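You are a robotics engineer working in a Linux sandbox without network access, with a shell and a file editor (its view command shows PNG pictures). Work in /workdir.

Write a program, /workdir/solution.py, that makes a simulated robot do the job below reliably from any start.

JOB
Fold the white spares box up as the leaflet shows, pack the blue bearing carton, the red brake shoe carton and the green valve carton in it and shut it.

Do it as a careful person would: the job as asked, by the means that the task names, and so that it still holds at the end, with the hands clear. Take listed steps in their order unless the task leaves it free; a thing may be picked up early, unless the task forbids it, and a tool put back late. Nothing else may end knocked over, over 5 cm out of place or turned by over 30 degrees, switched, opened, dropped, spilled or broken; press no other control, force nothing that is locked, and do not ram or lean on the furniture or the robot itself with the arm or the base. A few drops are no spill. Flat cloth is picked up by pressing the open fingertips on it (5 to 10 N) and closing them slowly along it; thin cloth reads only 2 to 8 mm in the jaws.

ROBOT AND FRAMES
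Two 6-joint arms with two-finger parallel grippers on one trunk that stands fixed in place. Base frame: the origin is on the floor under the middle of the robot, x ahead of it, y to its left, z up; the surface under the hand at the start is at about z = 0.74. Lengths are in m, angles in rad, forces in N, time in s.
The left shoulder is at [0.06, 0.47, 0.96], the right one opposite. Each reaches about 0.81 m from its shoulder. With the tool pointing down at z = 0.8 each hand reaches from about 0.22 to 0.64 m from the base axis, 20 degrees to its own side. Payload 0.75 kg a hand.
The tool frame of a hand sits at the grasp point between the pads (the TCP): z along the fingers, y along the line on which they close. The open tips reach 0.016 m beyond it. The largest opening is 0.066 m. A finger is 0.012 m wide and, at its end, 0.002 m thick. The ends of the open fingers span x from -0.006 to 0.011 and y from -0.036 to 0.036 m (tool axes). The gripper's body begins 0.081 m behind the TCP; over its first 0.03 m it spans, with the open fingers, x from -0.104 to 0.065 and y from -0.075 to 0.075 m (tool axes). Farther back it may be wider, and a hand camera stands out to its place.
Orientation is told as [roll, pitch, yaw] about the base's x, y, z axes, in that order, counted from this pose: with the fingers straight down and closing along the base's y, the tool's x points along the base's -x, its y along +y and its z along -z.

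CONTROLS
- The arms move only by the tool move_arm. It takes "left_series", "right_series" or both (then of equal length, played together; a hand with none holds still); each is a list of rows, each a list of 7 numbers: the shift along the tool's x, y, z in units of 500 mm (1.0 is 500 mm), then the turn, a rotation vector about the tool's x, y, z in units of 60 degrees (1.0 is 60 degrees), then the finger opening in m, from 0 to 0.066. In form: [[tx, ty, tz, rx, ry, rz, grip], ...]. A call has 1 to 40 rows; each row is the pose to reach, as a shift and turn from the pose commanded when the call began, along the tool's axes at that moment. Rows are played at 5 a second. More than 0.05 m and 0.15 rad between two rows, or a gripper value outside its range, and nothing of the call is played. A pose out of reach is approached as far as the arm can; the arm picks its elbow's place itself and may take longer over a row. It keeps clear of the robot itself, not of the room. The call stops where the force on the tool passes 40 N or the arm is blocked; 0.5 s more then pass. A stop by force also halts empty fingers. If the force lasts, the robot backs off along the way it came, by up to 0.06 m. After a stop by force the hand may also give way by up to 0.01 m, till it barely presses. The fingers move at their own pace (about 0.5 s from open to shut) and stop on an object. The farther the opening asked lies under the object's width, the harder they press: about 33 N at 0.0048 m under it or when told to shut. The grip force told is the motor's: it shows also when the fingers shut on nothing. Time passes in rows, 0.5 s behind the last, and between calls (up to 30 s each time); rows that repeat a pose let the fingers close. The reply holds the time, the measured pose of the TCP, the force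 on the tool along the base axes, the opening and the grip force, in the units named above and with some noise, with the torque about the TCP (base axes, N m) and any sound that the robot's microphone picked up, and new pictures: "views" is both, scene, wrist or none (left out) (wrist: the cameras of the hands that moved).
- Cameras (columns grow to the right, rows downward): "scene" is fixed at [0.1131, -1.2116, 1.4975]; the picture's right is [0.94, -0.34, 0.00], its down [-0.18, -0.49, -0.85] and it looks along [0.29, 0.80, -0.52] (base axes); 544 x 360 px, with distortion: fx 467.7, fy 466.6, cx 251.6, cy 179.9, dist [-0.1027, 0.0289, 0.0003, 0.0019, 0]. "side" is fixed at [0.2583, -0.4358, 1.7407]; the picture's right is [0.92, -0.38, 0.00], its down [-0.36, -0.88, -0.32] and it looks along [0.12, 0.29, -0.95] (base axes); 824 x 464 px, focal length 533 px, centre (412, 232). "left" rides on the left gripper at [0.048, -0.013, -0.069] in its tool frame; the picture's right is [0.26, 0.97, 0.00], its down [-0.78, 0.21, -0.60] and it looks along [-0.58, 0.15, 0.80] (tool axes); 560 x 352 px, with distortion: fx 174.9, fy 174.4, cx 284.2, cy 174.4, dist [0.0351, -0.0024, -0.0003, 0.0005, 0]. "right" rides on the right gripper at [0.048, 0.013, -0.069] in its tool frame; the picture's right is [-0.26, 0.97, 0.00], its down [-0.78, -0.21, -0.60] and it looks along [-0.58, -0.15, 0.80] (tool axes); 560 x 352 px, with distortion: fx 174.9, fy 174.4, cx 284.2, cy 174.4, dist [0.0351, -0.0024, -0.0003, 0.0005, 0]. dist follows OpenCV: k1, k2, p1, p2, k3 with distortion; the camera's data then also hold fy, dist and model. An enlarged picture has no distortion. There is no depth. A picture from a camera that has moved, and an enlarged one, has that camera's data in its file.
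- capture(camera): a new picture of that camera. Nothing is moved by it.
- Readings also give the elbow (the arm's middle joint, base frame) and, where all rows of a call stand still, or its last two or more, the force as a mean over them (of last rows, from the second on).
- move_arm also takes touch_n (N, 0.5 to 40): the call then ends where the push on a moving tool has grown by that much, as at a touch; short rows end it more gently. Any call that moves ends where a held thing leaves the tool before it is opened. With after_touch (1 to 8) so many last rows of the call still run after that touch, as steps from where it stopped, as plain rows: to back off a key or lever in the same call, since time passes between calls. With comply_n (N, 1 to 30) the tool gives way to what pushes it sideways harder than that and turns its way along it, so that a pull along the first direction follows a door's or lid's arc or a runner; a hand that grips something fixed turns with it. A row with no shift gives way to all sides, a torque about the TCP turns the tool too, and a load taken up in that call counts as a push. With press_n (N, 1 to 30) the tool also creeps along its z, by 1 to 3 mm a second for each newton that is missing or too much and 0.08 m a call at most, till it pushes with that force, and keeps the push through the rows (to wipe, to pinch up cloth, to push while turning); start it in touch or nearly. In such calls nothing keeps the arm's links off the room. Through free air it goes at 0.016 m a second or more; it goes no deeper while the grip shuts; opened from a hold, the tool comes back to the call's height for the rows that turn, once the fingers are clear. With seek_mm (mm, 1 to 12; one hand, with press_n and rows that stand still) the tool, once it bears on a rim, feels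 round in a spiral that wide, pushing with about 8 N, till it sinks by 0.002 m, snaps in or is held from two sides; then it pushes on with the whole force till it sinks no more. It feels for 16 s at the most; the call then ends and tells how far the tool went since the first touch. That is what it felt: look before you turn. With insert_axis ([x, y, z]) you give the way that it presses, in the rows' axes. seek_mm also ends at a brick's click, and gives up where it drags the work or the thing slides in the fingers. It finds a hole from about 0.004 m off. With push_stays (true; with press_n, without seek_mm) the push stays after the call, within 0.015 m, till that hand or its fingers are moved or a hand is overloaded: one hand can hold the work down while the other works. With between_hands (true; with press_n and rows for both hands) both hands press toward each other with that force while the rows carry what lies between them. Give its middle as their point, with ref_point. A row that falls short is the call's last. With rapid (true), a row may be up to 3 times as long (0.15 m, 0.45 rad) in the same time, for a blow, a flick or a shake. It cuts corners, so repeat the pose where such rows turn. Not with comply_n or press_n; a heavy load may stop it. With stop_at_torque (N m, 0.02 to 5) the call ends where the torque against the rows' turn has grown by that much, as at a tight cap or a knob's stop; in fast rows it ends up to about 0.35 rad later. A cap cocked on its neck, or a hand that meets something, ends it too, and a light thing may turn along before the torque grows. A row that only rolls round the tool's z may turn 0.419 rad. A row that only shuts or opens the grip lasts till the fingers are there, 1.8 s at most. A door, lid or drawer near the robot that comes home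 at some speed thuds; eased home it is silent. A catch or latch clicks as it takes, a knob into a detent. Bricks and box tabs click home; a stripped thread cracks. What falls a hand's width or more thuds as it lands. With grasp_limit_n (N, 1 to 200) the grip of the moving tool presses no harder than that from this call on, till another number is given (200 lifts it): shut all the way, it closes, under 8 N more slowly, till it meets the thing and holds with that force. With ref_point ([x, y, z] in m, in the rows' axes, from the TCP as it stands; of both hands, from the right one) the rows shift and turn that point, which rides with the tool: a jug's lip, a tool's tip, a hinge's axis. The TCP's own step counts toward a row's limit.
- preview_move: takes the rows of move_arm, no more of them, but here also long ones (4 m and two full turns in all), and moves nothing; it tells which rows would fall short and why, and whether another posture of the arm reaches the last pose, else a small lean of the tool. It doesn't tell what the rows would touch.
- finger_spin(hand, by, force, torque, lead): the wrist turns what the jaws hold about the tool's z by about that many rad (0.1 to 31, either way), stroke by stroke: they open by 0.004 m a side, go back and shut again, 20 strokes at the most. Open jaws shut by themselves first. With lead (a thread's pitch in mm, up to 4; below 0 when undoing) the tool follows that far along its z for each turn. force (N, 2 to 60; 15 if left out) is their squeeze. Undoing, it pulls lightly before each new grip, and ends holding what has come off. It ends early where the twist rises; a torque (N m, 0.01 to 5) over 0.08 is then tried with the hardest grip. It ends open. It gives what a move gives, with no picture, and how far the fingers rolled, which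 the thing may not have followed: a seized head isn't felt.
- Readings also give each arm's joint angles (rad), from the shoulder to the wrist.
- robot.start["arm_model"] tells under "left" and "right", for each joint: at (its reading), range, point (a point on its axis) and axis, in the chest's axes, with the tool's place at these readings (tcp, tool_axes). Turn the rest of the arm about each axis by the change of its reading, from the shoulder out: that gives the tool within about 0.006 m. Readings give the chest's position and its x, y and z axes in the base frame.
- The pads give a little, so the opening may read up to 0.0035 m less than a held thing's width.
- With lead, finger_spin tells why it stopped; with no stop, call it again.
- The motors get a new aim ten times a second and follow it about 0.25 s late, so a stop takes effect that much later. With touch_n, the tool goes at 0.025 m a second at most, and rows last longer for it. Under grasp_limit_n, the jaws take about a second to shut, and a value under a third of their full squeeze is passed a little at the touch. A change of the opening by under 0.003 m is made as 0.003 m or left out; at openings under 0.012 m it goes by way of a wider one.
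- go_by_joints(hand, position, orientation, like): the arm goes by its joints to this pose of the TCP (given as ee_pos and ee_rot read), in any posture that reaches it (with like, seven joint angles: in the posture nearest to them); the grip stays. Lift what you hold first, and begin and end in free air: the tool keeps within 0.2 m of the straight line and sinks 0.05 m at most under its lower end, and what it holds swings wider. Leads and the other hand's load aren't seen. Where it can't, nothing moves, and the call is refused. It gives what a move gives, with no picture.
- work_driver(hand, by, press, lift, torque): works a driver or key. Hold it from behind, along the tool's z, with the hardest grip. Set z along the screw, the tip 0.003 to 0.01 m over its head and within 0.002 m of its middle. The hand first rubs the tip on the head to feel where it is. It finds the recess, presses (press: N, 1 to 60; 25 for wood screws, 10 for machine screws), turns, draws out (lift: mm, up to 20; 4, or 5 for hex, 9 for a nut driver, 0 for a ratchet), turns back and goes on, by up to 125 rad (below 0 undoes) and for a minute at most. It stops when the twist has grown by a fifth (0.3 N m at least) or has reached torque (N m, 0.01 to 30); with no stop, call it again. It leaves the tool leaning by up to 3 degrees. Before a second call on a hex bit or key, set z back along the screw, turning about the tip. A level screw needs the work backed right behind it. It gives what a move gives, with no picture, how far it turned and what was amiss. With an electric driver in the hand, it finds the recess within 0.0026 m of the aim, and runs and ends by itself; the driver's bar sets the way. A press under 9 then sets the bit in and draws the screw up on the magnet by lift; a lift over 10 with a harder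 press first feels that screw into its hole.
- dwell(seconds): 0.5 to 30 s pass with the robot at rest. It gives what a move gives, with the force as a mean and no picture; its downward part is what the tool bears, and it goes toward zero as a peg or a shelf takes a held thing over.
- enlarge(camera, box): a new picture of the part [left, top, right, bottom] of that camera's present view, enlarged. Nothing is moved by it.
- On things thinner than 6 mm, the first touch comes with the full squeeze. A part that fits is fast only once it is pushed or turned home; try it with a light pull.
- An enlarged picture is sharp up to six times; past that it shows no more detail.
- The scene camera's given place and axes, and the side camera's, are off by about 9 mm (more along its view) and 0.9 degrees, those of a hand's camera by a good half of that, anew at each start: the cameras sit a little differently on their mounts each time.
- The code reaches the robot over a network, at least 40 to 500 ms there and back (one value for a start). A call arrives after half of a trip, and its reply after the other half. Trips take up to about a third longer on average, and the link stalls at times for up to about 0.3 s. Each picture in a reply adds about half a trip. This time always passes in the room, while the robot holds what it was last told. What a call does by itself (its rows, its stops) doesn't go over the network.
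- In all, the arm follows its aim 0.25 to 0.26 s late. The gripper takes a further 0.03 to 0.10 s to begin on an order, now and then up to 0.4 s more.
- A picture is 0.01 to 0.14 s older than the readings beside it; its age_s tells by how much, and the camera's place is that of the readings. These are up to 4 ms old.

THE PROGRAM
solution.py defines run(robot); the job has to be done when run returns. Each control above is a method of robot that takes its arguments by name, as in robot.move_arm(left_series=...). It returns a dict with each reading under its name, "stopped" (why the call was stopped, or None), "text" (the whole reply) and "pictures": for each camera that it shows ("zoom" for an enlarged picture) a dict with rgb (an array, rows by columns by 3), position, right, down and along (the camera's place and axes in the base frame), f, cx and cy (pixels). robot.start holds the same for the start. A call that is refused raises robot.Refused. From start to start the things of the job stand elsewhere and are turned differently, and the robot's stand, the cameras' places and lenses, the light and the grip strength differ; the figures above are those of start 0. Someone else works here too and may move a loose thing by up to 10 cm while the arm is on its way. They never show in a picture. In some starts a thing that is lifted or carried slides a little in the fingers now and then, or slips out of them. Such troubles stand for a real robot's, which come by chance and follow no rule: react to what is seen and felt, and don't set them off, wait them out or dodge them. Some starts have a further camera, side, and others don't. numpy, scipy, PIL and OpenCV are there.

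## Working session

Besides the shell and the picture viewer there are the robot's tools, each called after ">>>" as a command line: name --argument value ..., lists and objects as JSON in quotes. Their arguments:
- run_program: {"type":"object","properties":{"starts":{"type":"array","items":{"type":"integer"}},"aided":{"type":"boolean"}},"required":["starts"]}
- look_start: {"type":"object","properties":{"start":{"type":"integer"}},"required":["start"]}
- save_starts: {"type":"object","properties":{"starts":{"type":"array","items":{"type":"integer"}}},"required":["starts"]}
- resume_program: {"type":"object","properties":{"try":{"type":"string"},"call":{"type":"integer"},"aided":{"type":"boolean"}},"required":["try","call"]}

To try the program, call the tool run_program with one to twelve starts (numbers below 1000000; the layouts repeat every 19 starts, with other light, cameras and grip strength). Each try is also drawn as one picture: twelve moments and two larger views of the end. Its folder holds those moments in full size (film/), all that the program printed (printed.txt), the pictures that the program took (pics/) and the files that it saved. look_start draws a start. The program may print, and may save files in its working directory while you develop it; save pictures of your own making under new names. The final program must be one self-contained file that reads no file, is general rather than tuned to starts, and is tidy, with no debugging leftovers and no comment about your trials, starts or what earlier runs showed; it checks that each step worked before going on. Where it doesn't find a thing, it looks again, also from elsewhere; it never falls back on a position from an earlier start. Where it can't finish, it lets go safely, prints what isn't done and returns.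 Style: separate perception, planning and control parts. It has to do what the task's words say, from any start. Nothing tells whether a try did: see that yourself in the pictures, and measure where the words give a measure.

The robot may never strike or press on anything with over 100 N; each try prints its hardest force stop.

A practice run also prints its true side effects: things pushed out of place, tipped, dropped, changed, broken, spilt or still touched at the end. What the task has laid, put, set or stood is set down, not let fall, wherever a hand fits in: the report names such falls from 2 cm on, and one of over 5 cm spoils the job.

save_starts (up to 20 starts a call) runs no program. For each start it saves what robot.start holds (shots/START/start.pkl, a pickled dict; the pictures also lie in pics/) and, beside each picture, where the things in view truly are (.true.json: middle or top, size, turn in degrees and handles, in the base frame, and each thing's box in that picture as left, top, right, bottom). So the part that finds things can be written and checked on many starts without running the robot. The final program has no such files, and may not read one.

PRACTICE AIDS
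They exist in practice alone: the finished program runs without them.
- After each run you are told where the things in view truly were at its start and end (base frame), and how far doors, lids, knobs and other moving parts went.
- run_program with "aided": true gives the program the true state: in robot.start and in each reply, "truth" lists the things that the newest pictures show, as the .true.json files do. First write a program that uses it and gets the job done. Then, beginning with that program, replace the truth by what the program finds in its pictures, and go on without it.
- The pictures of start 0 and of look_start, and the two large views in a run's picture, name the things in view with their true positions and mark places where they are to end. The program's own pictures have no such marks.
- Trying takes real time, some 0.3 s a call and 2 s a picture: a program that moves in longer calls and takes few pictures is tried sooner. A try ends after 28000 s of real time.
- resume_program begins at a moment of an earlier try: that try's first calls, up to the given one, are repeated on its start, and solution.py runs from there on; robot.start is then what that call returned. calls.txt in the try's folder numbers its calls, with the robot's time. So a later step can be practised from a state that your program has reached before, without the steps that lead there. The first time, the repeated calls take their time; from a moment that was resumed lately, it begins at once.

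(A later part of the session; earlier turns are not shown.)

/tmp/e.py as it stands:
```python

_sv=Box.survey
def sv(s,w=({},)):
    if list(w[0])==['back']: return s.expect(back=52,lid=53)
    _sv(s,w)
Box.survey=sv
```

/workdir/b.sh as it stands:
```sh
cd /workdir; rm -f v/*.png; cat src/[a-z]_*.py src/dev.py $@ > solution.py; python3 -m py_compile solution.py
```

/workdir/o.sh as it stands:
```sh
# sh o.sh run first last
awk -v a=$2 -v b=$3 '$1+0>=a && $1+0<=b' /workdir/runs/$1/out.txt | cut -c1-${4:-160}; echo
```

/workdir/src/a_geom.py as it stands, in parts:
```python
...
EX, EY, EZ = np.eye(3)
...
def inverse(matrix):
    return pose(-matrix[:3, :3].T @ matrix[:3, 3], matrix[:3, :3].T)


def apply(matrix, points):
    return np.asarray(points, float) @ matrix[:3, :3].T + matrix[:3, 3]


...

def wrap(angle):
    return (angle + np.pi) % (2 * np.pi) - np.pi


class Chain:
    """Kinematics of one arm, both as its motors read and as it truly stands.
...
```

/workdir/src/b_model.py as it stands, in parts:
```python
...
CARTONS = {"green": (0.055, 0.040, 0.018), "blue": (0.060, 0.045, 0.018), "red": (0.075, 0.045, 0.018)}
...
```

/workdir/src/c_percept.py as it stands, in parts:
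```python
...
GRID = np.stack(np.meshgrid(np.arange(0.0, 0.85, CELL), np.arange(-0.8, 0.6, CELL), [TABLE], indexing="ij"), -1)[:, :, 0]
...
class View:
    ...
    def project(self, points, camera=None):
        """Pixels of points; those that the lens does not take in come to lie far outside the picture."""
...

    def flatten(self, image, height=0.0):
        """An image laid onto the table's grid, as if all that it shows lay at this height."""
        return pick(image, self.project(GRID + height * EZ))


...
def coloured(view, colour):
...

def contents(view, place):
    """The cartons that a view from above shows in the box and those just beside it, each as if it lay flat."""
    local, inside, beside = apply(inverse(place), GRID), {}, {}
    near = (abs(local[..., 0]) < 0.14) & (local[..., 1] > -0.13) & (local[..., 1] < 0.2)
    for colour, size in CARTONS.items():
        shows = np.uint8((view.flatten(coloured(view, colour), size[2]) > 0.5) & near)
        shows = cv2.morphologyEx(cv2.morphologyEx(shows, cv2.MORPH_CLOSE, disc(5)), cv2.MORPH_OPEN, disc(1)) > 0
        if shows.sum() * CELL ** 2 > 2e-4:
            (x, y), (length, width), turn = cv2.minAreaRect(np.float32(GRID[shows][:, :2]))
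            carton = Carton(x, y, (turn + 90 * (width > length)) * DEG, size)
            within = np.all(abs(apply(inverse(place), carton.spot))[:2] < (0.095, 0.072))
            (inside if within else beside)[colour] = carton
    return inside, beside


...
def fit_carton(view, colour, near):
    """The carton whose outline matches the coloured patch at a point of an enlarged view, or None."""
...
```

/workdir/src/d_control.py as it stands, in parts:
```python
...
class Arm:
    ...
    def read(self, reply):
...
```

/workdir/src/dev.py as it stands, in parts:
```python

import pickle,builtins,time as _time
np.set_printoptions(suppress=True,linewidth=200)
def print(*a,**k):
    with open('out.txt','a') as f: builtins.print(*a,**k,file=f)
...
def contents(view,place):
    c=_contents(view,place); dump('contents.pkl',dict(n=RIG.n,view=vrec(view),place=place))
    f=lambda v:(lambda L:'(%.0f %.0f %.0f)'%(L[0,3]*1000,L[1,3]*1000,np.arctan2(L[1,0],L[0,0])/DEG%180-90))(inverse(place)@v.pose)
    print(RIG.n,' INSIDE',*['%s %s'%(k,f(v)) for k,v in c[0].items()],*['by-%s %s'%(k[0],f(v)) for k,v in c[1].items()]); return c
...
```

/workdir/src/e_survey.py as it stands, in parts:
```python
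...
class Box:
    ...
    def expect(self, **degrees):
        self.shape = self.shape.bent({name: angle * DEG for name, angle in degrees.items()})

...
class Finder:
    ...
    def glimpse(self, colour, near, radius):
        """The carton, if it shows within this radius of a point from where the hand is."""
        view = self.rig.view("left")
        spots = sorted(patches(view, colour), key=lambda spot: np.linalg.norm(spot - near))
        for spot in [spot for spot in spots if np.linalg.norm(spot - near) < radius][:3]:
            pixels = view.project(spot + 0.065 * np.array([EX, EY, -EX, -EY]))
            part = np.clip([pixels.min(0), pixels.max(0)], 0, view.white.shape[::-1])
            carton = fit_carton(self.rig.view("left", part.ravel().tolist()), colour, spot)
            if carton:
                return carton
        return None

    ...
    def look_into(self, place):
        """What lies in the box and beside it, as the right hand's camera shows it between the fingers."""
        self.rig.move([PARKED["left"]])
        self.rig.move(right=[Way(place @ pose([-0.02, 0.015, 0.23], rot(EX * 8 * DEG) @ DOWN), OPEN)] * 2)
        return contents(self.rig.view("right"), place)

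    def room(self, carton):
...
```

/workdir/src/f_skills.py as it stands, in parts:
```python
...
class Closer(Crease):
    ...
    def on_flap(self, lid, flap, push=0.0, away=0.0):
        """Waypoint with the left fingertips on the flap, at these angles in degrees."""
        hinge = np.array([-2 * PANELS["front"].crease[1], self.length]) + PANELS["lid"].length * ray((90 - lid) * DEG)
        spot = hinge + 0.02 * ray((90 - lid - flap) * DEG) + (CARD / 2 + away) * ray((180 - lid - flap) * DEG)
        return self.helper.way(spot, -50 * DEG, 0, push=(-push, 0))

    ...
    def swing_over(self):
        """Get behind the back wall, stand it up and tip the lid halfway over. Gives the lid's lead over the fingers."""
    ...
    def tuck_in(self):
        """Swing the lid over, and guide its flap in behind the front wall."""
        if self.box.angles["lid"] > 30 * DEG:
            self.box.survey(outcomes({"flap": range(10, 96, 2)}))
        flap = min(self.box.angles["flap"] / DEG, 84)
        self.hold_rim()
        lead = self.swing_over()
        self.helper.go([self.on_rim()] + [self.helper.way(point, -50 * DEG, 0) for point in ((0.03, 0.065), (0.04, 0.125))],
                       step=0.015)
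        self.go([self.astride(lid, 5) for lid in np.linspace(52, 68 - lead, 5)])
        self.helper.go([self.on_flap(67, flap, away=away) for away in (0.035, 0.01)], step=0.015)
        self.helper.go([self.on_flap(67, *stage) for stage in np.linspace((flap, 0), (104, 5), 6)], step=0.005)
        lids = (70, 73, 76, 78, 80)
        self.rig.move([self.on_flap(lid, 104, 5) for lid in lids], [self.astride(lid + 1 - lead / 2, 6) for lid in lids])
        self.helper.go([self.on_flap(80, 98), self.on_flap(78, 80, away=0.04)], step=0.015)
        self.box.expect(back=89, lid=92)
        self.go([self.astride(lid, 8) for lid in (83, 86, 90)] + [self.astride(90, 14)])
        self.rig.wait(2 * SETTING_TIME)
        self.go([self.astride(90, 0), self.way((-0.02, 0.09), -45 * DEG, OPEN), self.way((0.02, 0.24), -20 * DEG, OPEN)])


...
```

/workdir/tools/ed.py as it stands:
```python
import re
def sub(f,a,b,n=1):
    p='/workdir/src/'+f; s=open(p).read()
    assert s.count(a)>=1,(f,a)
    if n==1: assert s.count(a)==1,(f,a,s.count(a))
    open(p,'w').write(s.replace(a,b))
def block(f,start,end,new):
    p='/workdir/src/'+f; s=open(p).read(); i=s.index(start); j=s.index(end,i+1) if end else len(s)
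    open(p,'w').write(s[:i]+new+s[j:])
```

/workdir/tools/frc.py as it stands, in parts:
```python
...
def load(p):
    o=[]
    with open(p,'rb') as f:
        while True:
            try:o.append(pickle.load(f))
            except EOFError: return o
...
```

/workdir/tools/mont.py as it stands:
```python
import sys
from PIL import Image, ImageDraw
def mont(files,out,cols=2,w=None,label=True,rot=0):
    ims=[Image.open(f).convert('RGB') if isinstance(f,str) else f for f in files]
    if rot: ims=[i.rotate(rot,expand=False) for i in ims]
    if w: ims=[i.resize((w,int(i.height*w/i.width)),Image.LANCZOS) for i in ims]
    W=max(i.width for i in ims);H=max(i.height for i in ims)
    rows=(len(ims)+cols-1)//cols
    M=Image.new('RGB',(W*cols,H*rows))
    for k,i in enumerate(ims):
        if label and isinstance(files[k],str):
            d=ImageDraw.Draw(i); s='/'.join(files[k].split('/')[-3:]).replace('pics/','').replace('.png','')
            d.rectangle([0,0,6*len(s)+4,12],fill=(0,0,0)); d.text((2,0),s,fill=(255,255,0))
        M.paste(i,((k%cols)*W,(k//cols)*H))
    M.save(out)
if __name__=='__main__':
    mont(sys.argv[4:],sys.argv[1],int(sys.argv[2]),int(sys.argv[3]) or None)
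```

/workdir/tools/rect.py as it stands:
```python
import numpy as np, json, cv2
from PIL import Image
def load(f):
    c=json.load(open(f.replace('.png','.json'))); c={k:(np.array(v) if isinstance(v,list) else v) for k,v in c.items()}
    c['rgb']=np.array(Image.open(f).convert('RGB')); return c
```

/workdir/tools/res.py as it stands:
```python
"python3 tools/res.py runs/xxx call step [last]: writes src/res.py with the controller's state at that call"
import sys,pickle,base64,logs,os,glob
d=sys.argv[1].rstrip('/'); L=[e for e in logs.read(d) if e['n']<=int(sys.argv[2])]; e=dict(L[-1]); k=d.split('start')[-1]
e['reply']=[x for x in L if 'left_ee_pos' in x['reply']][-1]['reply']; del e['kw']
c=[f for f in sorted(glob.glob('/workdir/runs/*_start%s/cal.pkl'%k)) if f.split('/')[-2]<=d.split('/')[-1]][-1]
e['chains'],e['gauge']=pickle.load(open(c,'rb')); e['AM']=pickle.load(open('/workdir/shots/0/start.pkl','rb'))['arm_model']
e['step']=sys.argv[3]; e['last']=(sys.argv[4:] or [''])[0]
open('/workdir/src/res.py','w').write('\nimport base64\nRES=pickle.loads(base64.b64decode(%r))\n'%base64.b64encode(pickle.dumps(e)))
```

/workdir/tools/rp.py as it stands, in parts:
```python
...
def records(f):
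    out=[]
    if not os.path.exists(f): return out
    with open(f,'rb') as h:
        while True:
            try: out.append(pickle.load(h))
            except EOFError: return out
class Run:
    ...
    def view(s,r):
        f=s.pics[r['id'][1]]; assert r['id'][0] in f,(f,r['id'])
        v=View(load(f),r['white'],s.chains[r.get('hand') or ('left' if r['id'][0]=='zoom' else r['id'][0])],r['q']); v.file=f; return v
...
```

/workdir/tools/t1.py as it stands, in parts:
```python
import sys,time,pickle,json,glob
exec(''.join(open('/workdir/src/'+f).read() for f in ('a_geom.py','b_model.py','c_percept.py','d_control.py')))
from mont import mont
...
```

>>> resume_program --try "062_start220" --call 624 --aided true

```text
start 220: the program ran to its end; ended at 1603 s after 63 calls; force stops 1, the hardest at 42 N; side effects: none; picture: runs/064_start220/film.png
truly, at the start (base frame, m): white spares box middle [0.388, -0.193, 0.741], turned -168.0 degrees; blue bearing carton middle [0.476, 0.068, 0.749], turned -160.0 degrees; white spares box inside top [0.389, -0.195, 0.743], turned -168.0 degrees; red brake shoe carton middle [0.321, 0.146, 0.749], turned -36.0 degrees; green valve carton middle [0.495, 0.155, 0.749], turned 14.0 degrees; white spares box back wall middle [0.411, -0.299, 0.741], turned to -0.0 degrees (shut 90.0, open 0.0); white spares box left back ear middle [0.536, -0.271, 0.741], turned to 0.0 degrees (shut 90.0, open 0.0); white spares box left side middle [0.513, -0.166, 0.741], turned to 0.0 degrees (shut 90.0, open 0.0); grey hip guide middle [0.335, 0.272, 0.781], turned -90.0 degrees; white spares box inner wall middle [0.352, -0.03, 0.741], turned to -0.0 degrees (shut 90.0, open 0.0); white spares box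 lid middle [0.433, -0.4, 0.741], turned to 0.0 degrees (shut 90.0, open 0.0); white spares box front wall middle [0.365, -0.087, 0.741], turned to -0.0 degrees (shut 90.0, open 0.0); white spares box right back ear middle [0.286, -0.326, 0.741], turned to 0.0 degrees (shut 90.0, open 0.0); white spares box left lid wing middle [0.549, -0.378, 0.741], turned to 0.0 degrees (shut 90.0, open 0.0); white spares box right side middle [0.263, -0.221, 0.741], turned to 0.0 degrees (shut 90.0, open 0.0); white spares box wall top middle [0.359, -0.058, 0.741], turned to -0.0 degrees (shut 90.0, open 0.0)
truly, at the end (base frame, m): white spares box middle [0.392, -0.079, 0.741], turned -168.0 degrees; blue bearing carton middle [0.353, -0.057, 0.752], turned 102.0 degrees; white spares box inside top [0.392, -0.081, 0.743], turned -168.0 degrees; red brake shoe carton middle [0.422, -0.054, 0.752], turned 103.0 degrees; green valve carton middle [0.375, -0.12, 0.752], turned -79.0 degrees; white spares box lid middle [0.394, -0.086, 0.791], turned to 94.7 degrees (shut 90.0, open 0.0); white spares box wall top middle [0.376, -0.002, 0.795], turned to 85.3 degrees (shut 90.0, open 0.0); white spares box inner wall middle [0.376, -0.006, 0.769], turned to 93.9 degrees (shut 90.0, open 0.0); white spares box lid flap middle [0.377, -0.011, 0.766], turned to 85.1 degrees (shut 90.0, open 0.0); white spares box front wall middle [0.375, 0.001, 0.768], turned to 89.5 degrees (shut 90.0, open 0.0); white spares box right lid wing middle [0.298, -0.104, 0.771], turned to 88.1 degrees (shut 90.0, open 0.0); white spares box right side middle [0.293, -0.101, 0.768], turned to 89.7 degrees (shut 90.0, open 0.0); white spares box back wall middle [0.41, -0.16, 0.768], turned to 87.8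 degrees (shut 90.0, open 0.0); white spares box right back ear middle [0.338, -0.171, 0.768], turned to 89.5 degrees (shut 90.0, open 0.0); white spares box left lid wing middle [0.489, -0.063, 0.771], turned to 88.1 degrees (shut 90.0, open 0.0); white spares box left side middle [0.491, -0.058, 0.768], turned to 89.7 degrees (shut 90.0, open 0.0)
truly, parts that move: white spares box back wall turns from 90 (shut) to 0 (open) degrees: -0 at the start, -0 to 87.8 on the way, 87.8 at the end; white spares box left back ear turns from 90 (shut) to 0 (open) degrees: 0 at the start, 0 to 89.7 on the way, 89.5 at the end; white spares box left side turns from 90 (shut) to 0 (open) degrees: 0 at the start, 0 to 89.7 on the way, 89.7 at the end; white spares box inner wall turns from 90 (shut) to 0 (open) degrees: -0 at the start, -0 to 93.9 on the way, 93.9 at the end; white spares box lid turns from 90 (shut) to 0 (open) degrees: 0 at the start, 0 to 94.7 on the way, 94.7 at the end; white spares box front wall turns from 90 (shut) to 0 (open) degrees: -0 at the start, -0 to 90.5 on the way, 89.5 at the end; white spares box right back ear turns from 90 (shut) to 0 (open) degrees: 0 at the start, 0 to 89.7 on the way, 89.5 at the end; white spares box left lid wing turns from 90 (shut) to 0 (open) degrees: 0 at the start, 0 to 88.1 on the way, 88.1 at the end
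```

```bash
cd /workdir && cut -c1-130 runs/064_start220/out.txt | head -40
```

```text
== shut call 624 wall 0 cpu 1
625 t1434 box 0.386 -0.084 11.4 blue [0.347, -0.06, 0.752] 101.0 red [0.416, -0.059, 0.752] 102.0 tilt 180 green [0.368, -0.124, 0
628  LOOK True 300/323 err(-0.5 2.0 0.4) flap 53/53
629 t1442 l(1 95 86) e(1 -0 2) g7.0/0
631 t1446 l(1 80 50) e(1 0 -3) g8.6/5
632 t1450 r(1 -291 102) e(1 1 0) g0.0/24
633 t1456 r(-0 -67 61) e(-0 1 -2) g61.0/0 back 83 lid 61
634 t1457 r(-1 -67 60) e(-1 2 -2) g60.8/0
635 t1461 l(-1 122 126) e(-1 1 -1) g0.0/23
636 t1463 r(-3 -60 49) e(-3 5 -5) g64.0/1 back 85 lid 72
637 t1464 l(-1 82 116) e(-1 0 1) g0.0/23
638 t1467 l(-4 60 98) e(-3 -4 3) g0.0/23 flap 84
639 t1469 l(-2 60 87) e(-2 -9 25) g0.0/23 F29 r(1 -62 44) e(1 -1 2) g65.1/3 F26 box 0.388 -0.085 11.5 lid 77 flap 88 green [0.371,
640 t1471 l(-1 113 83) e(-1 -1 -0) g0.0/23 blue [0.351, -0.06, 0.752] 101.0 red [0.42, -0.059, 0.752] 102.0 tilt 180
641 t1473 r(6 -58 44) e(6 2 12) g64.8/4 box 0.392 -0.081 11.4 back 87 blue [0.353, -0.057, 0.752] 101.0 red [0.422, -0.056, 0.752]
Starting this step afresh: stopped in row 5 (right hand): the force on the tool passed its limit at 42 N (the readings are from af
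642 t1474 r(7 -57 45) e(1 0 0) g64.0/0 flap 70
643 t1476 r(4 -94 98) e(-2 -1 -2) g63.7/0 back 59 lid 56
644 t1478 r(-24 -111 157) e(-3 -1 -1) g63.7/0 back 52 lid 53
645 t1480 l(-2 114 83) e(-0 0 -0) g11.9/0
646 t1482 l(-3 152 135) e(-2 -0 -0) g24.0/0
647 t1484 l(-17 181 195) e(-2 1 -0) g35.9/0
648 t1485 r(-28 -111 156) e(-4 -1 -1) g63.7/0
649 t1487 r(-32 -148 211) e(-3 -1 -0) g63.7/0
653  LOOK True 230/278 err(-0.6 1.7 0.4) back 51/52 lid 56/53 flap 54/69
657  LOOK True 285/304 err(-0.7 1.9 0.5) flap 69/69
658 t1512 l(3 93 85) e(3 -2 1) g8.1/0
660 t1516 l(2 79 51) e(2 -1 -3) g9.2/4
661 t1520 r(1 -291 102) e(1 1 1) g0.0/25
662 t1527 r(1 -67 61) e(1 1 -2) g60.2/0 back 83 lid 61
663 t1528 r(1 -67 60) e(1 2 -2) g60.2/0
664 t1531 l(-1 121 125) e(-1 -0 -1) g0.0/25
665 t1533 r(-2 -59 49) e(-2 6 -4) g65.9/0 box 0.391 -0.078 11.4 back 85 lid 72 red [0.421, -0.053, 0.752] 102.0 tilt 180
666 t1535 l(0 80 108) e(0 -1 0) g0.0/24
667 t1537 l(-2 60 97) e(-2 -3 2) g0.0/24 flap 92
668 t1539 l(-3 65 63) e(-3 -4 2) g0.0/25 r(-1 -58 38) e(-1 3 -4) g65.9/1 back 87 lid 84 flap 96
669 t1541 l(-1 113 82) e(-1 -1 -2) g0.0/25 flap 92
670 t1543 r(0 -57 28) e(0 2 -5) g65.9/0 lid 95 flap 85
672 t1555 r(1 -132 228) e(1 0 -2) g65.9/0
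676  LOOK True 269/272 err(0.6 0.8 0.2) back 88/88 lid 98/95 flap 69/85 fs 94/90
```

```bash
cd /workdir && tail -8 runs/064_start220/out.txt | cut -c1-130; python3 - <<'EOF'
exec(open('tools/ed.py').read())
sub('f_skills.py','''        lead = self.swing_over()
''','''        lead = self.swing_over()
        bent, push = 104 + 2 * lead, 5 + lead / 3
''')
sub('f_skills.py','np.linspace((flap, 0), (104, 5), 6)','np.linspace((flap, 0), (bent, push), 6)')
sub('f_skills.py','[self.on_flap(lid, 104, 5) for lid in lids]','[self.on_flap(lid, bent, push) for lid in lids]')
EOF
sh b.sh src/res.py /tmp/e.py
```

```text
677 t1572 r(2 -34 88) e(2 -3 -3) g0.0/25
678 t1575 r(1 -33 50) e(1 -1 -2) g0.0/26 F23
680 t1583 r(1 -32 78) e(1 -1 -3) g0.0/26
684  LOOK True 297/300 err(0.3 0.5 0.0) back 88/88 lid 96/95 flap 69/85 nbe 86/90 fs 95/90
685 t1598 l(-6 391 275) e(2 0 5) g65.9/0
686 t1602 r(-19 16 227) e(1 1 -3) g65.9/0
687  INSIDE
The box is folded, packed and shut.
```

>>> resume_program --try "062_start220" --call 624 --aided true

```text
start 220: the program ran to its end; ended at 1531 s after 34 calls; force stops 0; side effects: none; picture: runs/065_start220/film.png
truly, at the start (base frame, m): white spares box middle [0.388, -0.193, 0.741], turned -168.0 degrees; blue bearing carton middle [0.476, 0.068, 0.749], turned -160.0 degrees; white spares box inside top [0.389, -0.195, 0.743], turned -168.0 degrees; red brake shoe carton middle [0.321, 0.146, 0.749], turned -36.0 degrees; green valve carton middle [0.495, 0.155, 0.749], turned 14.0 degrees; white spares box back wall middle [0.411, -0.299, 0.741], turned to -0.0 degrees (shut 90.0, open 0.0); white spares box left back ear middle [0.536, -0.271, 0.741], turned to 0.0 degrees (shut 90.0, open 0.0); white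 spares box left side middle [0.513, -0.166, 0.741], turned to 0.0 degrees (shut 90.0, open 0.0); grey hip guide middle [0.335, 0.272, 0.781], turned -90.0 degrees; white spares box inner wall middle [0.352, -0.03, 0.741], turned to -0.0 degrees (shut 90.0, open 0.0); white spares box lid middle [0.433, -0.4, 0.741], turned to 0.0 degrees (shut 90.0, open 0.0); white spares box front wall middle [0.365, -0.087, 0.741], turned to -0.0 degrees (shut 90.0, open 0.0); white spares box right back ear middle [0.286, -0.326, 0.741], turned to 0.0 degrees (shut 90.0, open 0.0); white spares box left lid wing middle [0.549, -0.378, 0.741], turned to 0.0 degrees (shut 90.0, open 0.0); white spares box right side middle [0.263, -0.221, 0.741], turned to 0.0 degrees (shut 90.0, open 0.0); white spares box wall top middle [0.359, -0.058, 0.741], turned to -0.0 degrees (shut 90.0, open 0.0)
truly, at the end (base frame, m): white spares box middle [0.387, -0.085, 0.741], turned -168.0 degrees; blue bearing carton middle [0.347, -0.061, 0.752], turned 102.0 degrees; white spares box inside top [0.387, -0.087, 0.743], turned -168.0 degrees; red brake shoe carton middle [0.416, -0.059, 0.752], turned 103.0 degrees; green valve carton middle [0.37, -0.125, 0.752], turned -78.0 degrees; white spares box lid middle [0.388, -0.092, 0.791], turned to 94.7 degrees (shut 90.0, open 0.0); white spares box wall top middle [0.37, -0.008, 0.795], turned to 85.4 degrees (shut 90.0, open 0.0); white spares box inner wall middle [0.371, -0.012, 0.769], turned to 93.8 degrees (shut 90.0, open 0.0); white spares box lid flap middle [0.372, -0.017, 0.766], turned to 85.1 degrees (shut 90.0, open 0.0); white spares box front wall middle [0.369, -0.005, 0.768], turned to 89.5 degrees (shut 90.0, open 0.0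); white spares box right lid wing middle [0.292, -0.111, 0.771], turned to 88.1 degrees (shut 90.0, open 0.0); white spares box right side middle [0.288, -0.107, 0.768], turned to 89.7 degrees (shut 90.0, open 0.0); white spares box back wall middle [0.405, -0.166, 0.768], turned to 87.8 degrees (shut 90.0, open 0.0); white spares box right back ear middle [0.333, -0.177, 0.768], turned to 89.5 degrees (shut 90.0, open 0.0); white spares box left lid wing middle [0.483, -0.069, 0.771], turned to 88.1 degrees (shut 90.0, open 0.0); white spares box left side middle [0.486, -0.063, 0.768], turned to 89.7 degrees (shut 90.0, open 0.0)
truly, parts that move: white spares box back wall turns from 90 (shut) to 0 (open) degrees: -0 at the start, -0 to 87.9 on the way, 87.8 at the end; white spares box left back ear turns from 90 (shut) to 0 (open) degrees: 0 at the start, 0 to 89.8 on the way, 89.5 at the end; white spares box left side turns from 90 (shut) to 0 (open) degrees: 0 at the start, 0 to 89.7 on the way, 89.7 at the end; white spares box inner wall turns from 90 (shut) to 0 (open) degrees: -0 at the start, -0 to 93.8 on the way, 93.8 at the end; white spares box lid turns from 90 (shut) to 0 (open) degrees: 0 at the start, 0 to 94.7 on the way, 94.7 at the end; white spares box front wall turns from 90 (shut) to 0 (open) degrees: -0 at the start, -0 to 90.1 on the way, 89.5 at the end; white spares box right back ear turns from 90 (shut) to 0 (open) degrees: 0 at the start, 0 to 89.8 on the way, 89.5 at the end; white spares box left lid wing turns from 90 (shut) to 0 (open) degrees: 0 at the start, 0 to 88.1 on the way, 88.1 at the end
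```

```bash
cd /workdir && cut -c1-130 runs/065_start220/out.txt | sed -n 9,32p
```

```text
635 t1461 l(-1 122 126) e(-1 1 -1) g0.0/26
636 t1463 r(-4 -59 49) e(-4 6 -5) g65.1/1 box 0.385 -0.082 11.3 back 85 lid 72 blue [0.346, -0.057, 0.752] 101.0
637 t1465 l(-1 82 115) e(-1 -0 1) g0.0/25
638 t1467 l(-3 57 97) e(-3 -3 3) g0.0/26 flap 102
639 t1469 l(-5 61 65) e(-5 -4 3) g0.0/26 r(-1 -60 38) e(-1 1 -4) g65.9/3 box 0.386 -0.085 12.2 lid 83 flap 106 blue [0.346, -0.061
640 t1471 l(-2 113 83) e(-2 -1 -1) g0.0/26 back 87 lid 85 flap 92
641 t1473 r(1 -60 29) e(1 0 -4) g65.9/3 lid 94 flap 86
643 t1485 r(-1 -133 227) e(-1 -0 -3) g65.1/0
647  LOOK True 273/276 err(0.4 0.7 0.2) back 88/88 lid 97/95 flap 53/85 fs 93/90
648 t1502 r(-0 -34 88) e(-0 -2 -3) g0.0/26
649 t1505 r(1 -33 50) e(1 -1 -2) g0.0/26 F23
651 t1513 r(-0 -34 77) e(-0 -2 -4) g0.0/26
655  LOOK True 291/295 err(-0.3 0.3 0.2) back 88/88 lid 96/95 flap 53/85 fs 94/90
656 t1527 l(0 397 275) e(-0 1 5) g65.9/0
657 t1530 r(-20 14 227) e(0 -1 -3) g65.6/0
658  INSIDE
The box is folded, packed and shut.
```

```bash
cd /workdir && python3 - <<'EOF'
exec(open('tools/ed.py').read())
sub('f_skills.py','self.box.expect(back=89, lid=92)','self.box.expect(back=89, lid=92, flap=86)')
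EOF
for k in 212 213 214 215 216 217 218 219 220 221; do echo $k $(awk '/== lock_front/{f=1} /== raise_lid/{f=0} f' runs/062_start$k/out.txt | grep -oE "top [0-9]+( |$)|click|STOP" | tail -7 | tr '\n' ' ') "|" $(awk '/== raise_lid/{f=1} f' runs/062_start$k/out.txt | grep -oE "top [0-9]+( |$)|click|== [a-z]*" | tr '\n' ' '); done; for k in 213 214 216 221; do echo; grep -B3 -A1 "STOP.*force" runs/062_start$k/out.txt | cut -c1-150; done
```

```text
212 top 76 top 82 click click top 85 STOP top 83 | == raise == pack == shut top 82
213 top 61 top 74 top 80 click click top 82 top 85 | == raise top 83 == pack == shut top 82
214 top 57 top 59 top 60 top 80 click click top 84 | == raise == pack top 83 == shut top 82
215 top 61 top 66 top 81 click click top 84 top 88 | == raise top 86 == pack == shut top 85
216 top 58 top 60 top 80 click click top 82 top 87 | == raise top 85 == pack == shut
217 top 60 top 62 top 80 click click top 82 top 86 | == raise == pack top 85 == shut
218 top 60 top 61 top 82 click click top 85 top 87 | == raise top 86 == pack == shut top 84
219 top 60 top 72 top 80 click click top 83 top 86 | == raise == pack == shut top 84
220 top 68 top 78 top 82 click click top 86 top 89 | == raise top 87 == pack == shut top 86
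221 top 61 top 75 top 82 click click top 85 top 88 | == raise top 87 == pack == shut top 86

359 t720 r(-75 81 58) e(-0 1 -2) g0.0/23
360 t722 l(42 79 25) e(2 0 6) g8.0/26 r(-75 81 56) e(-0 1 -0) g0.0/23 F23
361 t723 l(42 79 25) e(2 0 6) g8.0/26 r(-75 81 56) e(-0 1 -0) g0.0/23 F31 top 60 fs 88 inner 120
362 t724 l(42 78 25) e(3 0 6) g8.0/14 r(-74 82 58) e(1 2 2) g0.0/0 box 0.386 -0.082 10.6 STOP stopped in row 2 (right hand): the force on the tool pas
363 t726 l(41 77 21) e(1 -1 2) g20.6/1 box 0.386 -0.080 11.2 top 49 inner 112

342 t672 r(-0 109 -1) e(-0 -2 -3) g65.9/0 F22
343 t674 r(-1 107 -1) e(-1 -1 -3) g51.7/4 front 24
344 t676 r(-2 98 20) e(-2 2 -1) g47.4/8 F27 box 0.384 -0.260 2.5 front 72
346 t682 r(-2 100 22) e(-2 -2 -10) g54.2/6 front 60 STOP stopped in row 1 (right hand): the force on the tool passed its limit at 40 N (the readings a
Starting this step afresh: stopped in row 1 (right hand): the force on the tool passed its limit at 40 N (the readings are from after the stop); the c

73  LOOK True 286/291 err(-0.3 -0.5 0.1)
74 t114 l(1 167 43) e(1 1 -2) g0.0/21 r(-0 -109 42) e(-0 1 -1) g0.0/21
76 t116 l(-0 164 4) e(-0 -2 1) g0.0/22 r(-0 -109 2) e(-0 1 1) g0.0/22
77 t118 l(57 141 4) e(-16 -2 2) g0.0/0 r(-25 -117 2) e(-0 -1 1) g0.0/21 box 0.393 -0.245 11.2 STOP stopped in row 5 (left hand): the force on the tool
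Starting this step afresh: stopped in row 5 (left hand): the force on the tool passed its limit at 40 N (the readings are from after the stop); the co

669 t1418 l(2 63 98) e(2 -1 3) g0.0/25 flap 83
670 t1420 l(4 61 88) e(4 -7 27) g0.0/24 F36 r(1 -61 43) e(1 -0 3) g66.0/3 F27 box 0.384 -0.084 11.0 lid 77 flap 88 blue [0.346, -0.06, 0.752] -79.0 re
671 t1422 l(1 113 84) e(1 -1 1) g0.0/24 box 0.386 -0.083 11.0
672 t1424 r(5 -58 44) e(5 2 11) g65.0/0 box 0.387 -0.081 11.0 flap 73 blue [0.349, -0.056, 0.752] -79.0 red [0.418, -0.059, 0.752] 101.0 tilt 180 gree
Starting this step afresh: stopped in row 5 (right hand): the force on the tool passed its limit at 40 N (the readings are from after the stop); the c
```

```bash
cd /workdir && awk '/INJECT drop/{f=1} f' runs/062_start215/out.txt | cut -c1-150 | sed -n '3,4p;12,24p'; for k in 216 219 221; do echo; grep -B8 "not in the jaws" runs/062_start$k/out.txt | cut -c1-150 | grep -v " r(" ; done; echo; grep -B4 -A0 "box has moved" runs/062_start214/out.txt runs/062_start221/out.txt -h | cut -c1-150
```

```text
539 t1113 l(30 23 84) e(-3 -2 -0) g55.1/0 green [0.402, -0.06, 0.752] 97.0
Starting this step afresh: injected slip
550 t1133 r(-125 -316 269) e(-0 1 -1) g65.7/0
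551 t1136 l(18 24 104) e(1 3 1) g66.0/0
552 t1137 l(19 23 39) e(2 2 0) g56.1/0
553 t1139 l(22 20 19) e(5 -2 10) g55.8/0 green [0.404, -0.061, 0.755] 97.0 tilt 8
554 t1143 l(17 16 19) e(0 -6 10) g0.0/13 box 0.378 -0.087 11.2 green [0.402, -0.062, 0.752] 97.0
Starting this step afresh: the green carton is not in the jaws
555 t1144 l(18 15 22) e(1 -0 3) g11.9/0
556 t1146 l(18 33 83) e(-2 4 -8) g24.1/0
557 t1148 l(7 61 140) e(0 1 -3) g36.0/0
561  LOOK True 351/367 err(0.2 0.7 -0.2) inner 96/93
562 t1157 l(-8 398 271) e(-2 2 1) g66.0/0
563 t1160 r(-20 15 228) e(-0 0 -2) g65.7/0
564  INSIDE green (16 21 -6)

759  CARTON blue [0.423 0.076] None
762  CARTON blue [0.423 0.088] None
764 t1406 l(58 148 102) e(-1 -0 -0) g66.0/0
765 t1407 l(58 147 39) e(-1 -1 1) g60.9/0
766 t1409 l(70 142 32) e(11 -6 23) g60.2/0 F23 red [0.371, 0.062, 0.772] -95.0 tilt 164
767 t1412 l(58 144 14) e(-1 -4 6) g0.0/10
Starting this step afresh: the blue carton is not in the jaws

593  CARTON red [0.363 0.073] None
597 t1123 l(14 157 104) e(-3 1 2) g66.1/0
598 t1124 l(14 156 39) e(-3 0 -0) g60.9/0 red [0.357, 0.082, 0.749] -60.0 tilt 180
599 t1125 l(15 156 9) e(-2 -1 1) g60.9/0 red [0.303, 0.107, 0.749] -59.0 tilt 180
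600 t1129 l(14 158 6) e(-2 2 -3) g0.0/20
Starting this step afresh: the red carton is not in the jaws

512  CARTON green [0.495 0.157] (array([55., 40., 18.]), array([168., 218.]), 'err', array([-1.3, -0.9]), 0)
514 t1118 l(169 218 98) e(1 0 -2) g65.7/0
516  CARTON green [0.507 0.157] (array([55., 40., 18.]), array([170., 216.]), 'err', array([ 0.7, -1.9]), 0)
517 t1121 l(171 215 34) e(1 -1 -2) g55.8/0 green [0.483, 0.197, 0.749] 98.0
518 t1122 l(170 216 7) e(1 -1 1) g55.8/0 green [0.459, 0.232, 0.749] 97.0
519 t1126 l(169 217 3) e(-0 0 -3) g0.0/26
Starting this step afresh: the green carton is not in the jaws

777 t1456 r(1 -131 230) e(1 1 0) g64.4/0 lid 52 flap 79
778 t1458 back 52
781  LOOK True 315/354 err(0.8 2.3 -0.1) top 86/82 back 45/52 lid 61/52 flap 87/79
782 t1472 l(0 94 85) e(0 -1 1) g7.6/0
Starting this step afresh: the box has moved
--
679 t1435 r(-25 -111 157) e(-1 -1 -1) g64.7/0
680 t1437 r(-27 -147 213) e(-1 0 1) g64.7/0
684  LOOK True 249/332 err(0.7 2.2 0.1) back 50/52 lid 56/53 flap 87/70
685 t1453 l(3 93 86) e(3 -3 3) g7.3/0
Starting this step afresh: the box has moved
--
688 t1457 l(3 125 144) e(-1 1 -1) g31.4/0
689 t1459 l(-9 154 203) e(-0 1 -1) g43.6/0
693  LOOK True 246/329 err(0.2 2.9 0.1) front 93/90 back 49/52 lid 57/53 flap 88/70
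694 t1479 l(3 94 86) e(3 -2 2) g8.9/0
Starting this step afresh: the box has moved
```

```bash
cd /workdir && python3 - <<'EOF'
import pickle,glob,cv2,numpy as np
f=open('runs/062_start215/contents.pkl','rb'); L=[]
try:
    while True: L.append(pickle.load(f))
except EOFError: pass
print([(e['n'],e['view']['id']) for e in L])
e=[e for e in L if e['n']==564][0]; i=e['view']['id'][1]
fs=sorted(glob.glob('runs/062_start215/pics/*.png')); print(len(fs),fs[:6],i)
EOF
sed -n 1,25p tools/rp.py
```

```text
[(495, ('right', 163)), (511, ('right', 170)), (527, ('right', 177)), (549, ('right', 184)), (564, ('right', 187)), (579, ('right', 190)), (602, ('right', 196)), (623, ('right', 203)), (640, ('right', 208)), (657, ('right', 213))]
232 ['runs/062_start215/pics/000_left.png', 'runs/062_start215/pics/000_right.png', 'runs/062_start215/pics/000_scene.png', 'runs/062_start215/pics/000_side.png', 'runs/062_start215/pics/002_right.png', 'runs/062_start215/pics/003_right.png'] 187
"""offline replay helpers"""
import sys,time,pickle,json,glob,os
sys.path.insert(0,'/workdir/tools')
exec(''.join(open(f).read() for f in sorted(glob.glob('/workdir/src/[a-z]_*.py'))))
from mont import mont
from rect import load
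from PIL import Image
np.set_printoptions(suppress=True,linewidth=170)
short=lambda n: ''.join(w[0] for w in n.split()) if ' ' in n else n
def records(f):
    out=[]
    if not os.path.exists(f): return out
    with open(f,'rb') as h:
        while True:
            try: out.append(pickle.load(h))
            except EOFError: return out
class Run:
    def __init__(s,d):
        s.d=d=d.rstrip('/'); k=d.split('start')[-1]
        c=[f for f in sorted(glob.glob('/workdir/runs/*_start%s/cal.pkl'%k)) if f.split('/')[-2]<=d.split('/')[-1]][-1]
        ch,s.gauge=records(c)[-1]; s.chains={}
        for h in HANDS: s.chains[h]=Chain.__new__(Chain); s.chains[h].__dict__.update(ch[h])
        s.pics=sorted((f for f in glob.glob(d+'/pics/*.png') if not os.path.basename(f).startswith('000')),key=lambda f:int(os.path.basename(f).split('_')[0]))
        s.looks=records(d+'/looks.pkl'); s.cartons=records(d+'/cartons.pkl')
    def view(s,r):
```

```bash
cd /workdir && cat > /tmp/c.py <<'EOF'
exec(open('/workdir/tools/rp.py').read())
ims=[]
for k,ns in ((215,(564,640)),(218,None),(212,None),(220,None),(217,None)):
    R=Run('/workdir/runs/062_start%d'%k); L=records(R.d+'/contents.pkl')
    for e in ([e for e in L if e['n'] in ns] if ns else L[-1:]):
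        v=R.view(e['view']); c=v.project(e['place'][:3,3]).astype(int)
        im=np.uint8(np.clip(v.rgb,0,1)*255); m=im.copy()
        for col in CARTONS: m[coloured(v,col)>0]=(255,255,0)
        crop=lambda a:cv2.resize(a[c[1]-60:c[1]+60,c[0]-50:c[0]+50],None,fx=2,fy=2)
        ims.append(np.vstack([crop(im),crop(m)]))
Image.fromarray(np.hstack(ims)).save('/workdir/v/c.png')
EOF
python3 /tmp/c.py
```

```text
(no output)
```

View /workdir/v/c.png

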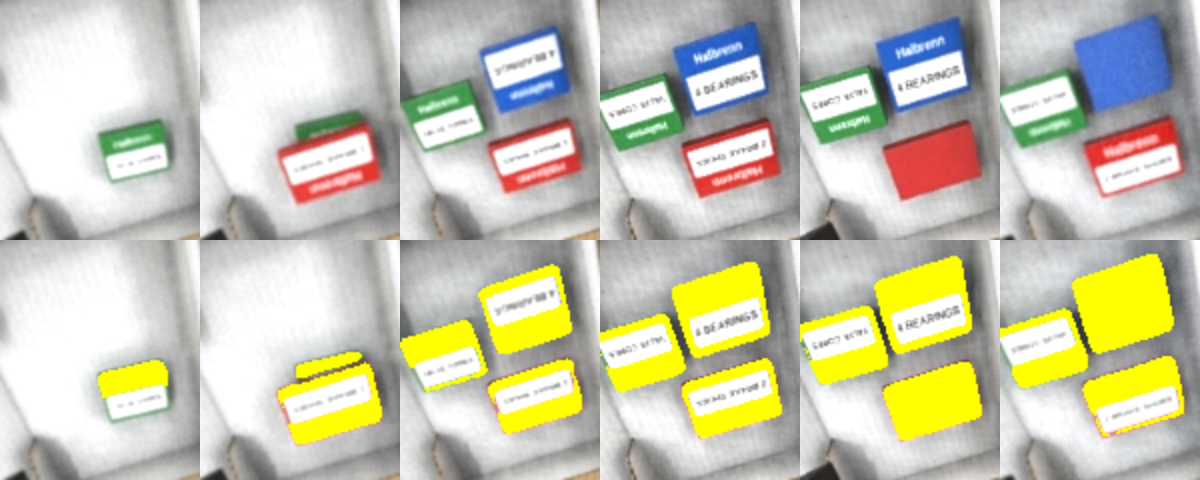

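```bash
cd /workdir && python3 - <<'EOF'
exec(open('tools/ed.py').read())
sub('e_survey.py','''            pixels = view.project(spot + 0.065 * np.array([EX, EY, -EX, -EY]))
            part = np.clip([pixels.min(0), pixels.max(0)], 0, view.white.shape[::-1])
            carton = fit_carton(self.rig.view("left", part.ravel().tolist()), colour, spot)
''','''            part = view.part(spot + 0.065 * np.array([EX, EY, -EX, -EY]))
            carton = fit_carton(self.rig.view("left", part), colour, spot)
''')
sub('e_survey.py','''        return contents(self.rig.view("right"), place)
''','''        part = self.rig.view("right").part(GRID[around(place)])
        return contents(self.rig.view("right", part), place)
''')
sub('c_percept.py','''    def flatten(self, image, height=0.0):''','''    def part(self, points):
        """Left, top, right and bottom of the part of the picture that holds these points."""
        pixels = self.project(points)
        return np.clip([pixels.min(0), pixels.max(0)], 0, self.white.shape[::-1]).ravel().tolist()

    def flatten(self, image, height=0.0):''')
sub('c_percept.py','''def contents(view, place):''','''def around(place):
    """Which cells of the table's grid lie under a box at this place or just beside it."""
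    local = apply(inverse(place), GRID)
    return (abs(local[..., 0]) < 0.14) & (local[..., 1] > -0.13) & (local[..., 1] < 0.2)


def contents(view, place):''')
sub('c_percept.py','''    local, inside, beside = apply(inverse(place), GRID), {}, {}
    near = (abs(local[..., 0]) < 0.14) & (local[..., 1] > -0.13) & (local[..., 1] < 0.2)
''','''    near, inside, beside = around(place), {}, {}
''')
EOF
sh o.sh 062_start215 540 549 120; python3 tools/res.py runs/062_start215 547 pack; sh b.sh src/res.py
```

```text
540 t1114 l(32 23 85) e(2 -0 1) g66.0/0
541 t1116 l(33 41 150) e(1 0 -2) g66.0/0
542 t1118 l(24 69 208) e(2 0 -3) g66.0/0
546  LOOK True 342/353 err(0.7 0.8 -0.4) inner 96/93
547 t1126 l(-7 395 272) e(-3 2 2) g66.0/0
548 t1130 r(-20 14 229) e(-0 -1 -1) g65.7/0
549  INSIDE green (17 21 -7)
```

>>> resume_program --try "062_start215" --call 547 --aided true

```text
start 215: the program ran to its end; ended at 1314 s after 92 calls; force stops 0; side effects: none; picture: runs/066_start215/film.png
truly, at the start (base frame, m): white spares box middle [0.465, -0.078, 0.741], turned -167.0 degrees; blue bearing carton middle [0.474, 0.309, 0.749], turned 86.0 degrees; white spares box inside top [0.466, -0.08, 0.743], turned -167.0 degrees; red brake shoe carton middle [0.422, 0.231, 0.749], turned -10.0 degrees; green valve carton middle [0.639, 0.15, 0.749], turned 103.0 degrees; white spares box right front ear middle [0.316, -0.002, 0.741], turned to -0.0 degrees (shut 90.0, open 0.0); white spares box right side middle [0.341, -0.107, 0.741], turned to 0.0 degrees (shut 90.0, open 0.0); white spares box right back ear middle [0.365, -0.212, 0.741], turned to 0.0 degrees (shut 90.0, open 0.0); white spares box front wall middle [0.441, 0.027, 0.741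], turned to -0.0 degrees (shut 90.0, open 0.0); white spares box wall top middle [0.434, 0.057, 0.741], turned to -0.0 degrees (shut 90.0, open 0.0); white spares box inner wall middle [0.427, 0.085, 0.741], turned to -0.0 degrees (shut 90.0, open 0.0); grey hip guide middle [0.385, 0.422, 0.781], turned -90.0 degrees; white spares box back wall middle [0.49, -0.183, 0.741], turned to -0.0 degrees (shut 90.0, open 0.0); white spares box right lid wing middle [0.4, -0.314, 0.741], turned to 0.0 degrees (shut 90.0, open 0.0); grey hip guide middle [0.53, 0.422, 0.781], turned -90.0 degrees; white spares box left front ear middle [0.566, 0.056, 0.741], turned to -0.0 degrees (shut 90.0, open 0.0)
truly, at the end (base frame, m): white spares box middle [0.376, -0.083, 0.741], turned -168.0 degrees; blue bearing carton middle [0.337, -0.06, 0.752], turned 102.0 degrees; white spares box inside top [0.376, -0.085, 0.743], turned -168.0 degrees; red brake shoe carton middle [0.404, -0.06, 0.752], turned -78.0 degrees; green valve carton middle [0.361, -0.13, 0.752], turned 101.0 degrees; white spares box lid middle [0.377, -0.09, 0.792], turned to 93.8 degrees (shut 90.0, open 0.0); white spares box wall top middle [0.36, -0.007, 0.795], turned to 85.7 degrees (shut 90.0, open 0.0); white spares box lid flap middle [0.361, -0.015, 0.768], turned to 86.0 degrees (shut 90.0, open 0.0); white spares box inner wall middle [0.361, -0.01, 0.769], turned to 93.5 degrees (shut 90.0, open 0.0); white spares box right lid wing middle [0.281, -0.108, 0.772], turned to 88.0 degrees (shut 90.0, open 0.0); white spares box front wall middle [0.359, -0.003, 0.768], turned to 89.5 degrees (shut 90.0, open 0.0); white spares box right side middle [0.276, -0.104, 0.768], turned to 89.7 degrees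 (shut 90.0, open 0.0); white spares box right front ear middle [0.289, -0.022, 0.768], turned to 89.6 degrees (shut 90.0, open 0.0); white spares box back wall middle [0.393, -0.164, 0.768], turned to 87.7 degrees (shut 90.0, open 0.0); white spares box right back ear middle [0.321, -0.175, 0.768], turned to 89.5 degrees (shut 90.0, open 0.0); white spares box left lid wing middle [0.472, -0.068, 0.772], turned to 88.0 degrees (shut 90.0, open 0.0)
truly, parts that move: white spares box right front ear turns from 90 (shut) to 0 (open) degrees: -0 at the start, -21.8 to 153.6 on the way, 89.6 at the end; white spares box right side turns from 90 (shut) to 0 (open) degrees: 0 at the start, 0 to 145.6 on the way, 89.7 at the end; white spares box right back ear turns from 90 (shut) to 0 (open) degrees: 0 at the start, -22.1 to 153.5 on the way, 89.5 at the end; white spares box front wall turns from 90 (shut) to 0 (open) degrees: -0 at the start, -2.9 to 90.6 on the way, 89.5 at the end; white spares box wall top turns from 90 (shut) to 0 (open) degrees: -0 at the start, -0.3 to 88.1 on the way, 85.7 at the end; white spares box inner wall turns from 90 (shut) to 0 (open) degrees: -0 at the start, -0 to 139.4 on the way, 93.5 at the end; white spares box back wall turns from 90 (shut) to 0 (open) degrees: -0 at the start, -0.7 to 90.5 on the way, 87.7 at the end; white spares box right lid wing turns from 90 (shut) to 0 (open) degrees: 0 at the start, 0 to 146.5 on the way, 88 at the end
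```

```bash
cd /workdir && grep -E "INSIDE|afresh|LOOK|==|flap|Stopped|The box" runs/066_start215/out.txt | cut -c1-130; python3 -c "
import glob;from PIL import Image
f=sorted(glob.glob('runs/066_start215/pics/*zoom*.png'));print(len(f),Image.open(f[0]).size)"; grep -m1 enlarge runs/066_start215/calls.txt | cut -c1-200; tail -2 runs/066_start215/calls.txt | cut -c1-200
```

```text
== pack call 547 wall 606 cpu 1
551  INSIDE green (29 20 -4)
564  LOOK True 343/356 err(0.6 0.9 -0.1) inner 96/93
568  INSIDE green (-25 -42 -1)
586  INSIDE green (-24 -42 -0) blue (-33 30 -0)
604  INSIDE green (-25 -42 -1) blue (-33 30 -0) red (30 16 -0)
== shut call 604 wall 659 cpu 3
608  LOOK True 359/369 err(0.5 0.9 -0.1) inner 96/93 back 37/37
618 t1253 l(-0 61 97) e(-0 -2 2) g0.0/22 flap 108
620 t1257 l(-2 112 84) e(-2 -2 0) g0.0/23 flap 92
621 t1259 r(0 -57 29) e(0 3 -4) g66.0/4 lid 94 flap 86
627  LOOK True 258/262 err(0.8 0.6 -0.2) back 89/88 lid 94/94
635  LOOK True 272/275 err(0.7 0.9 -0.3) back 88/88 lid 94/94 fs 93/90
639  INSIDE
The box is folded, packed and shut.
9 (560, 350)
296 636.5 s enlarge
638 1313.8 s capture
639 1314.1 s enlarge
```

```bash
cd /workdir && python3 - <<'EOF'
exec(open('tools/ed.py').read())
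sub('a_geom.py','''def wrap(angle):
    return (angle + np.pi) % (2 * np.pi) - np.pi


''','')
sub('dev.py','import pickle,builtins','def wrap(a): return (a+np.pi)%(2*np.pi)-np.pi\nimport pickle,builtins')
EOF
cat src/[a-z]_*.py > solution.py; python3 -m py_compile solution.py; wc solution.py; python3 - <<'EOF'
import ast,re,collections
s=open('/workdir/solution.py').read(); t=ast.parse(s)
use=collections.Counter()
for n in ast.walk(t):
    if isinstance(n,ast.Name) and isinstance(n.ctx,ast.Load): use[n.id]+=1
    if isinstance(n,ast.Attribute) and isinstance(n.ctx,ast.Load): use[n.attr]+=1
defs=set()
for n in ast.walk(t):
    if isinstance(n,(ast.FunctionDef,ast.ClassDef)): defs.add(n.name)
    if isinstance(n,ast.Name) and isinstance(n.ctx,ast.Store): defs.add(n.id)
    if isinstance(n,ast.Attribute) and isinstance(n.ctx,ast.Store): defs.add(n.attr)
    if isinstance(n,ast.arg): defs.add(n.arg)
print('unused',[d for d in defs if not use[d]])
import builtins
print('undefined',{n.id for n in ast.walk(t) if isinstance(n,ast.Name) and n.id not in defs and not hasattr(builtins,n.id)})
for f in ast.walk(t):
    if isinstance(f,ast.FunctionDef):
        st={n.id for n in ast.walk(f) if isinstance(n,ast.Name) and isinstance(n.ctx,ast.Store)}|{a.arg for a in f.args.args}
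        ld={n.id for n in ast.walk(f) if isinstance(n,ast.Name) and isinstance(n.ctx,ast.Load)}
        if st-ld-{'_','self'}: print(f.name,st-ld)
print([(i+1,len(l)) for i,l in enumerate(s.split('\n')) if len(l)>120])
print(re.findall(r'.*(?:open\(|truth|pickle|print\().*',s))
EOF
```

```text
 1700  9981 82590 solution.py
unused ['_']
undefined {'contextlib', 'refusal', 'np', 'cv2', 'trouble', 'copy', 'least_squares', 'itertools', 're'}
[(264, 121), (365, 121), (419, 122), (427, 127), (460, 126), (485, 122), (557, 123), (588, 127), (616, 126), (625, 122), (690, 123), (705, 121), (803, 124), (833, 122), (932, 124), (1172, 123), (1173, 121), (1175, 130), (1181, 132), (1219, 125), (1250, 121), (1283, 126), (1335, 122), (1453, 129), (1467, 124), (1473, 125), (1478, 121), (1522, 122), (1628, 123), (1650, 134), (1658, 126)]
['            print(f"Starting this step afresh: {trouble}")', '            print(f"Stopped, as {trouble}. Not done: {\', \'.join(name for name, _ in steps[number:])}.")', '    print("The box is folded, packed and shut.")']
```

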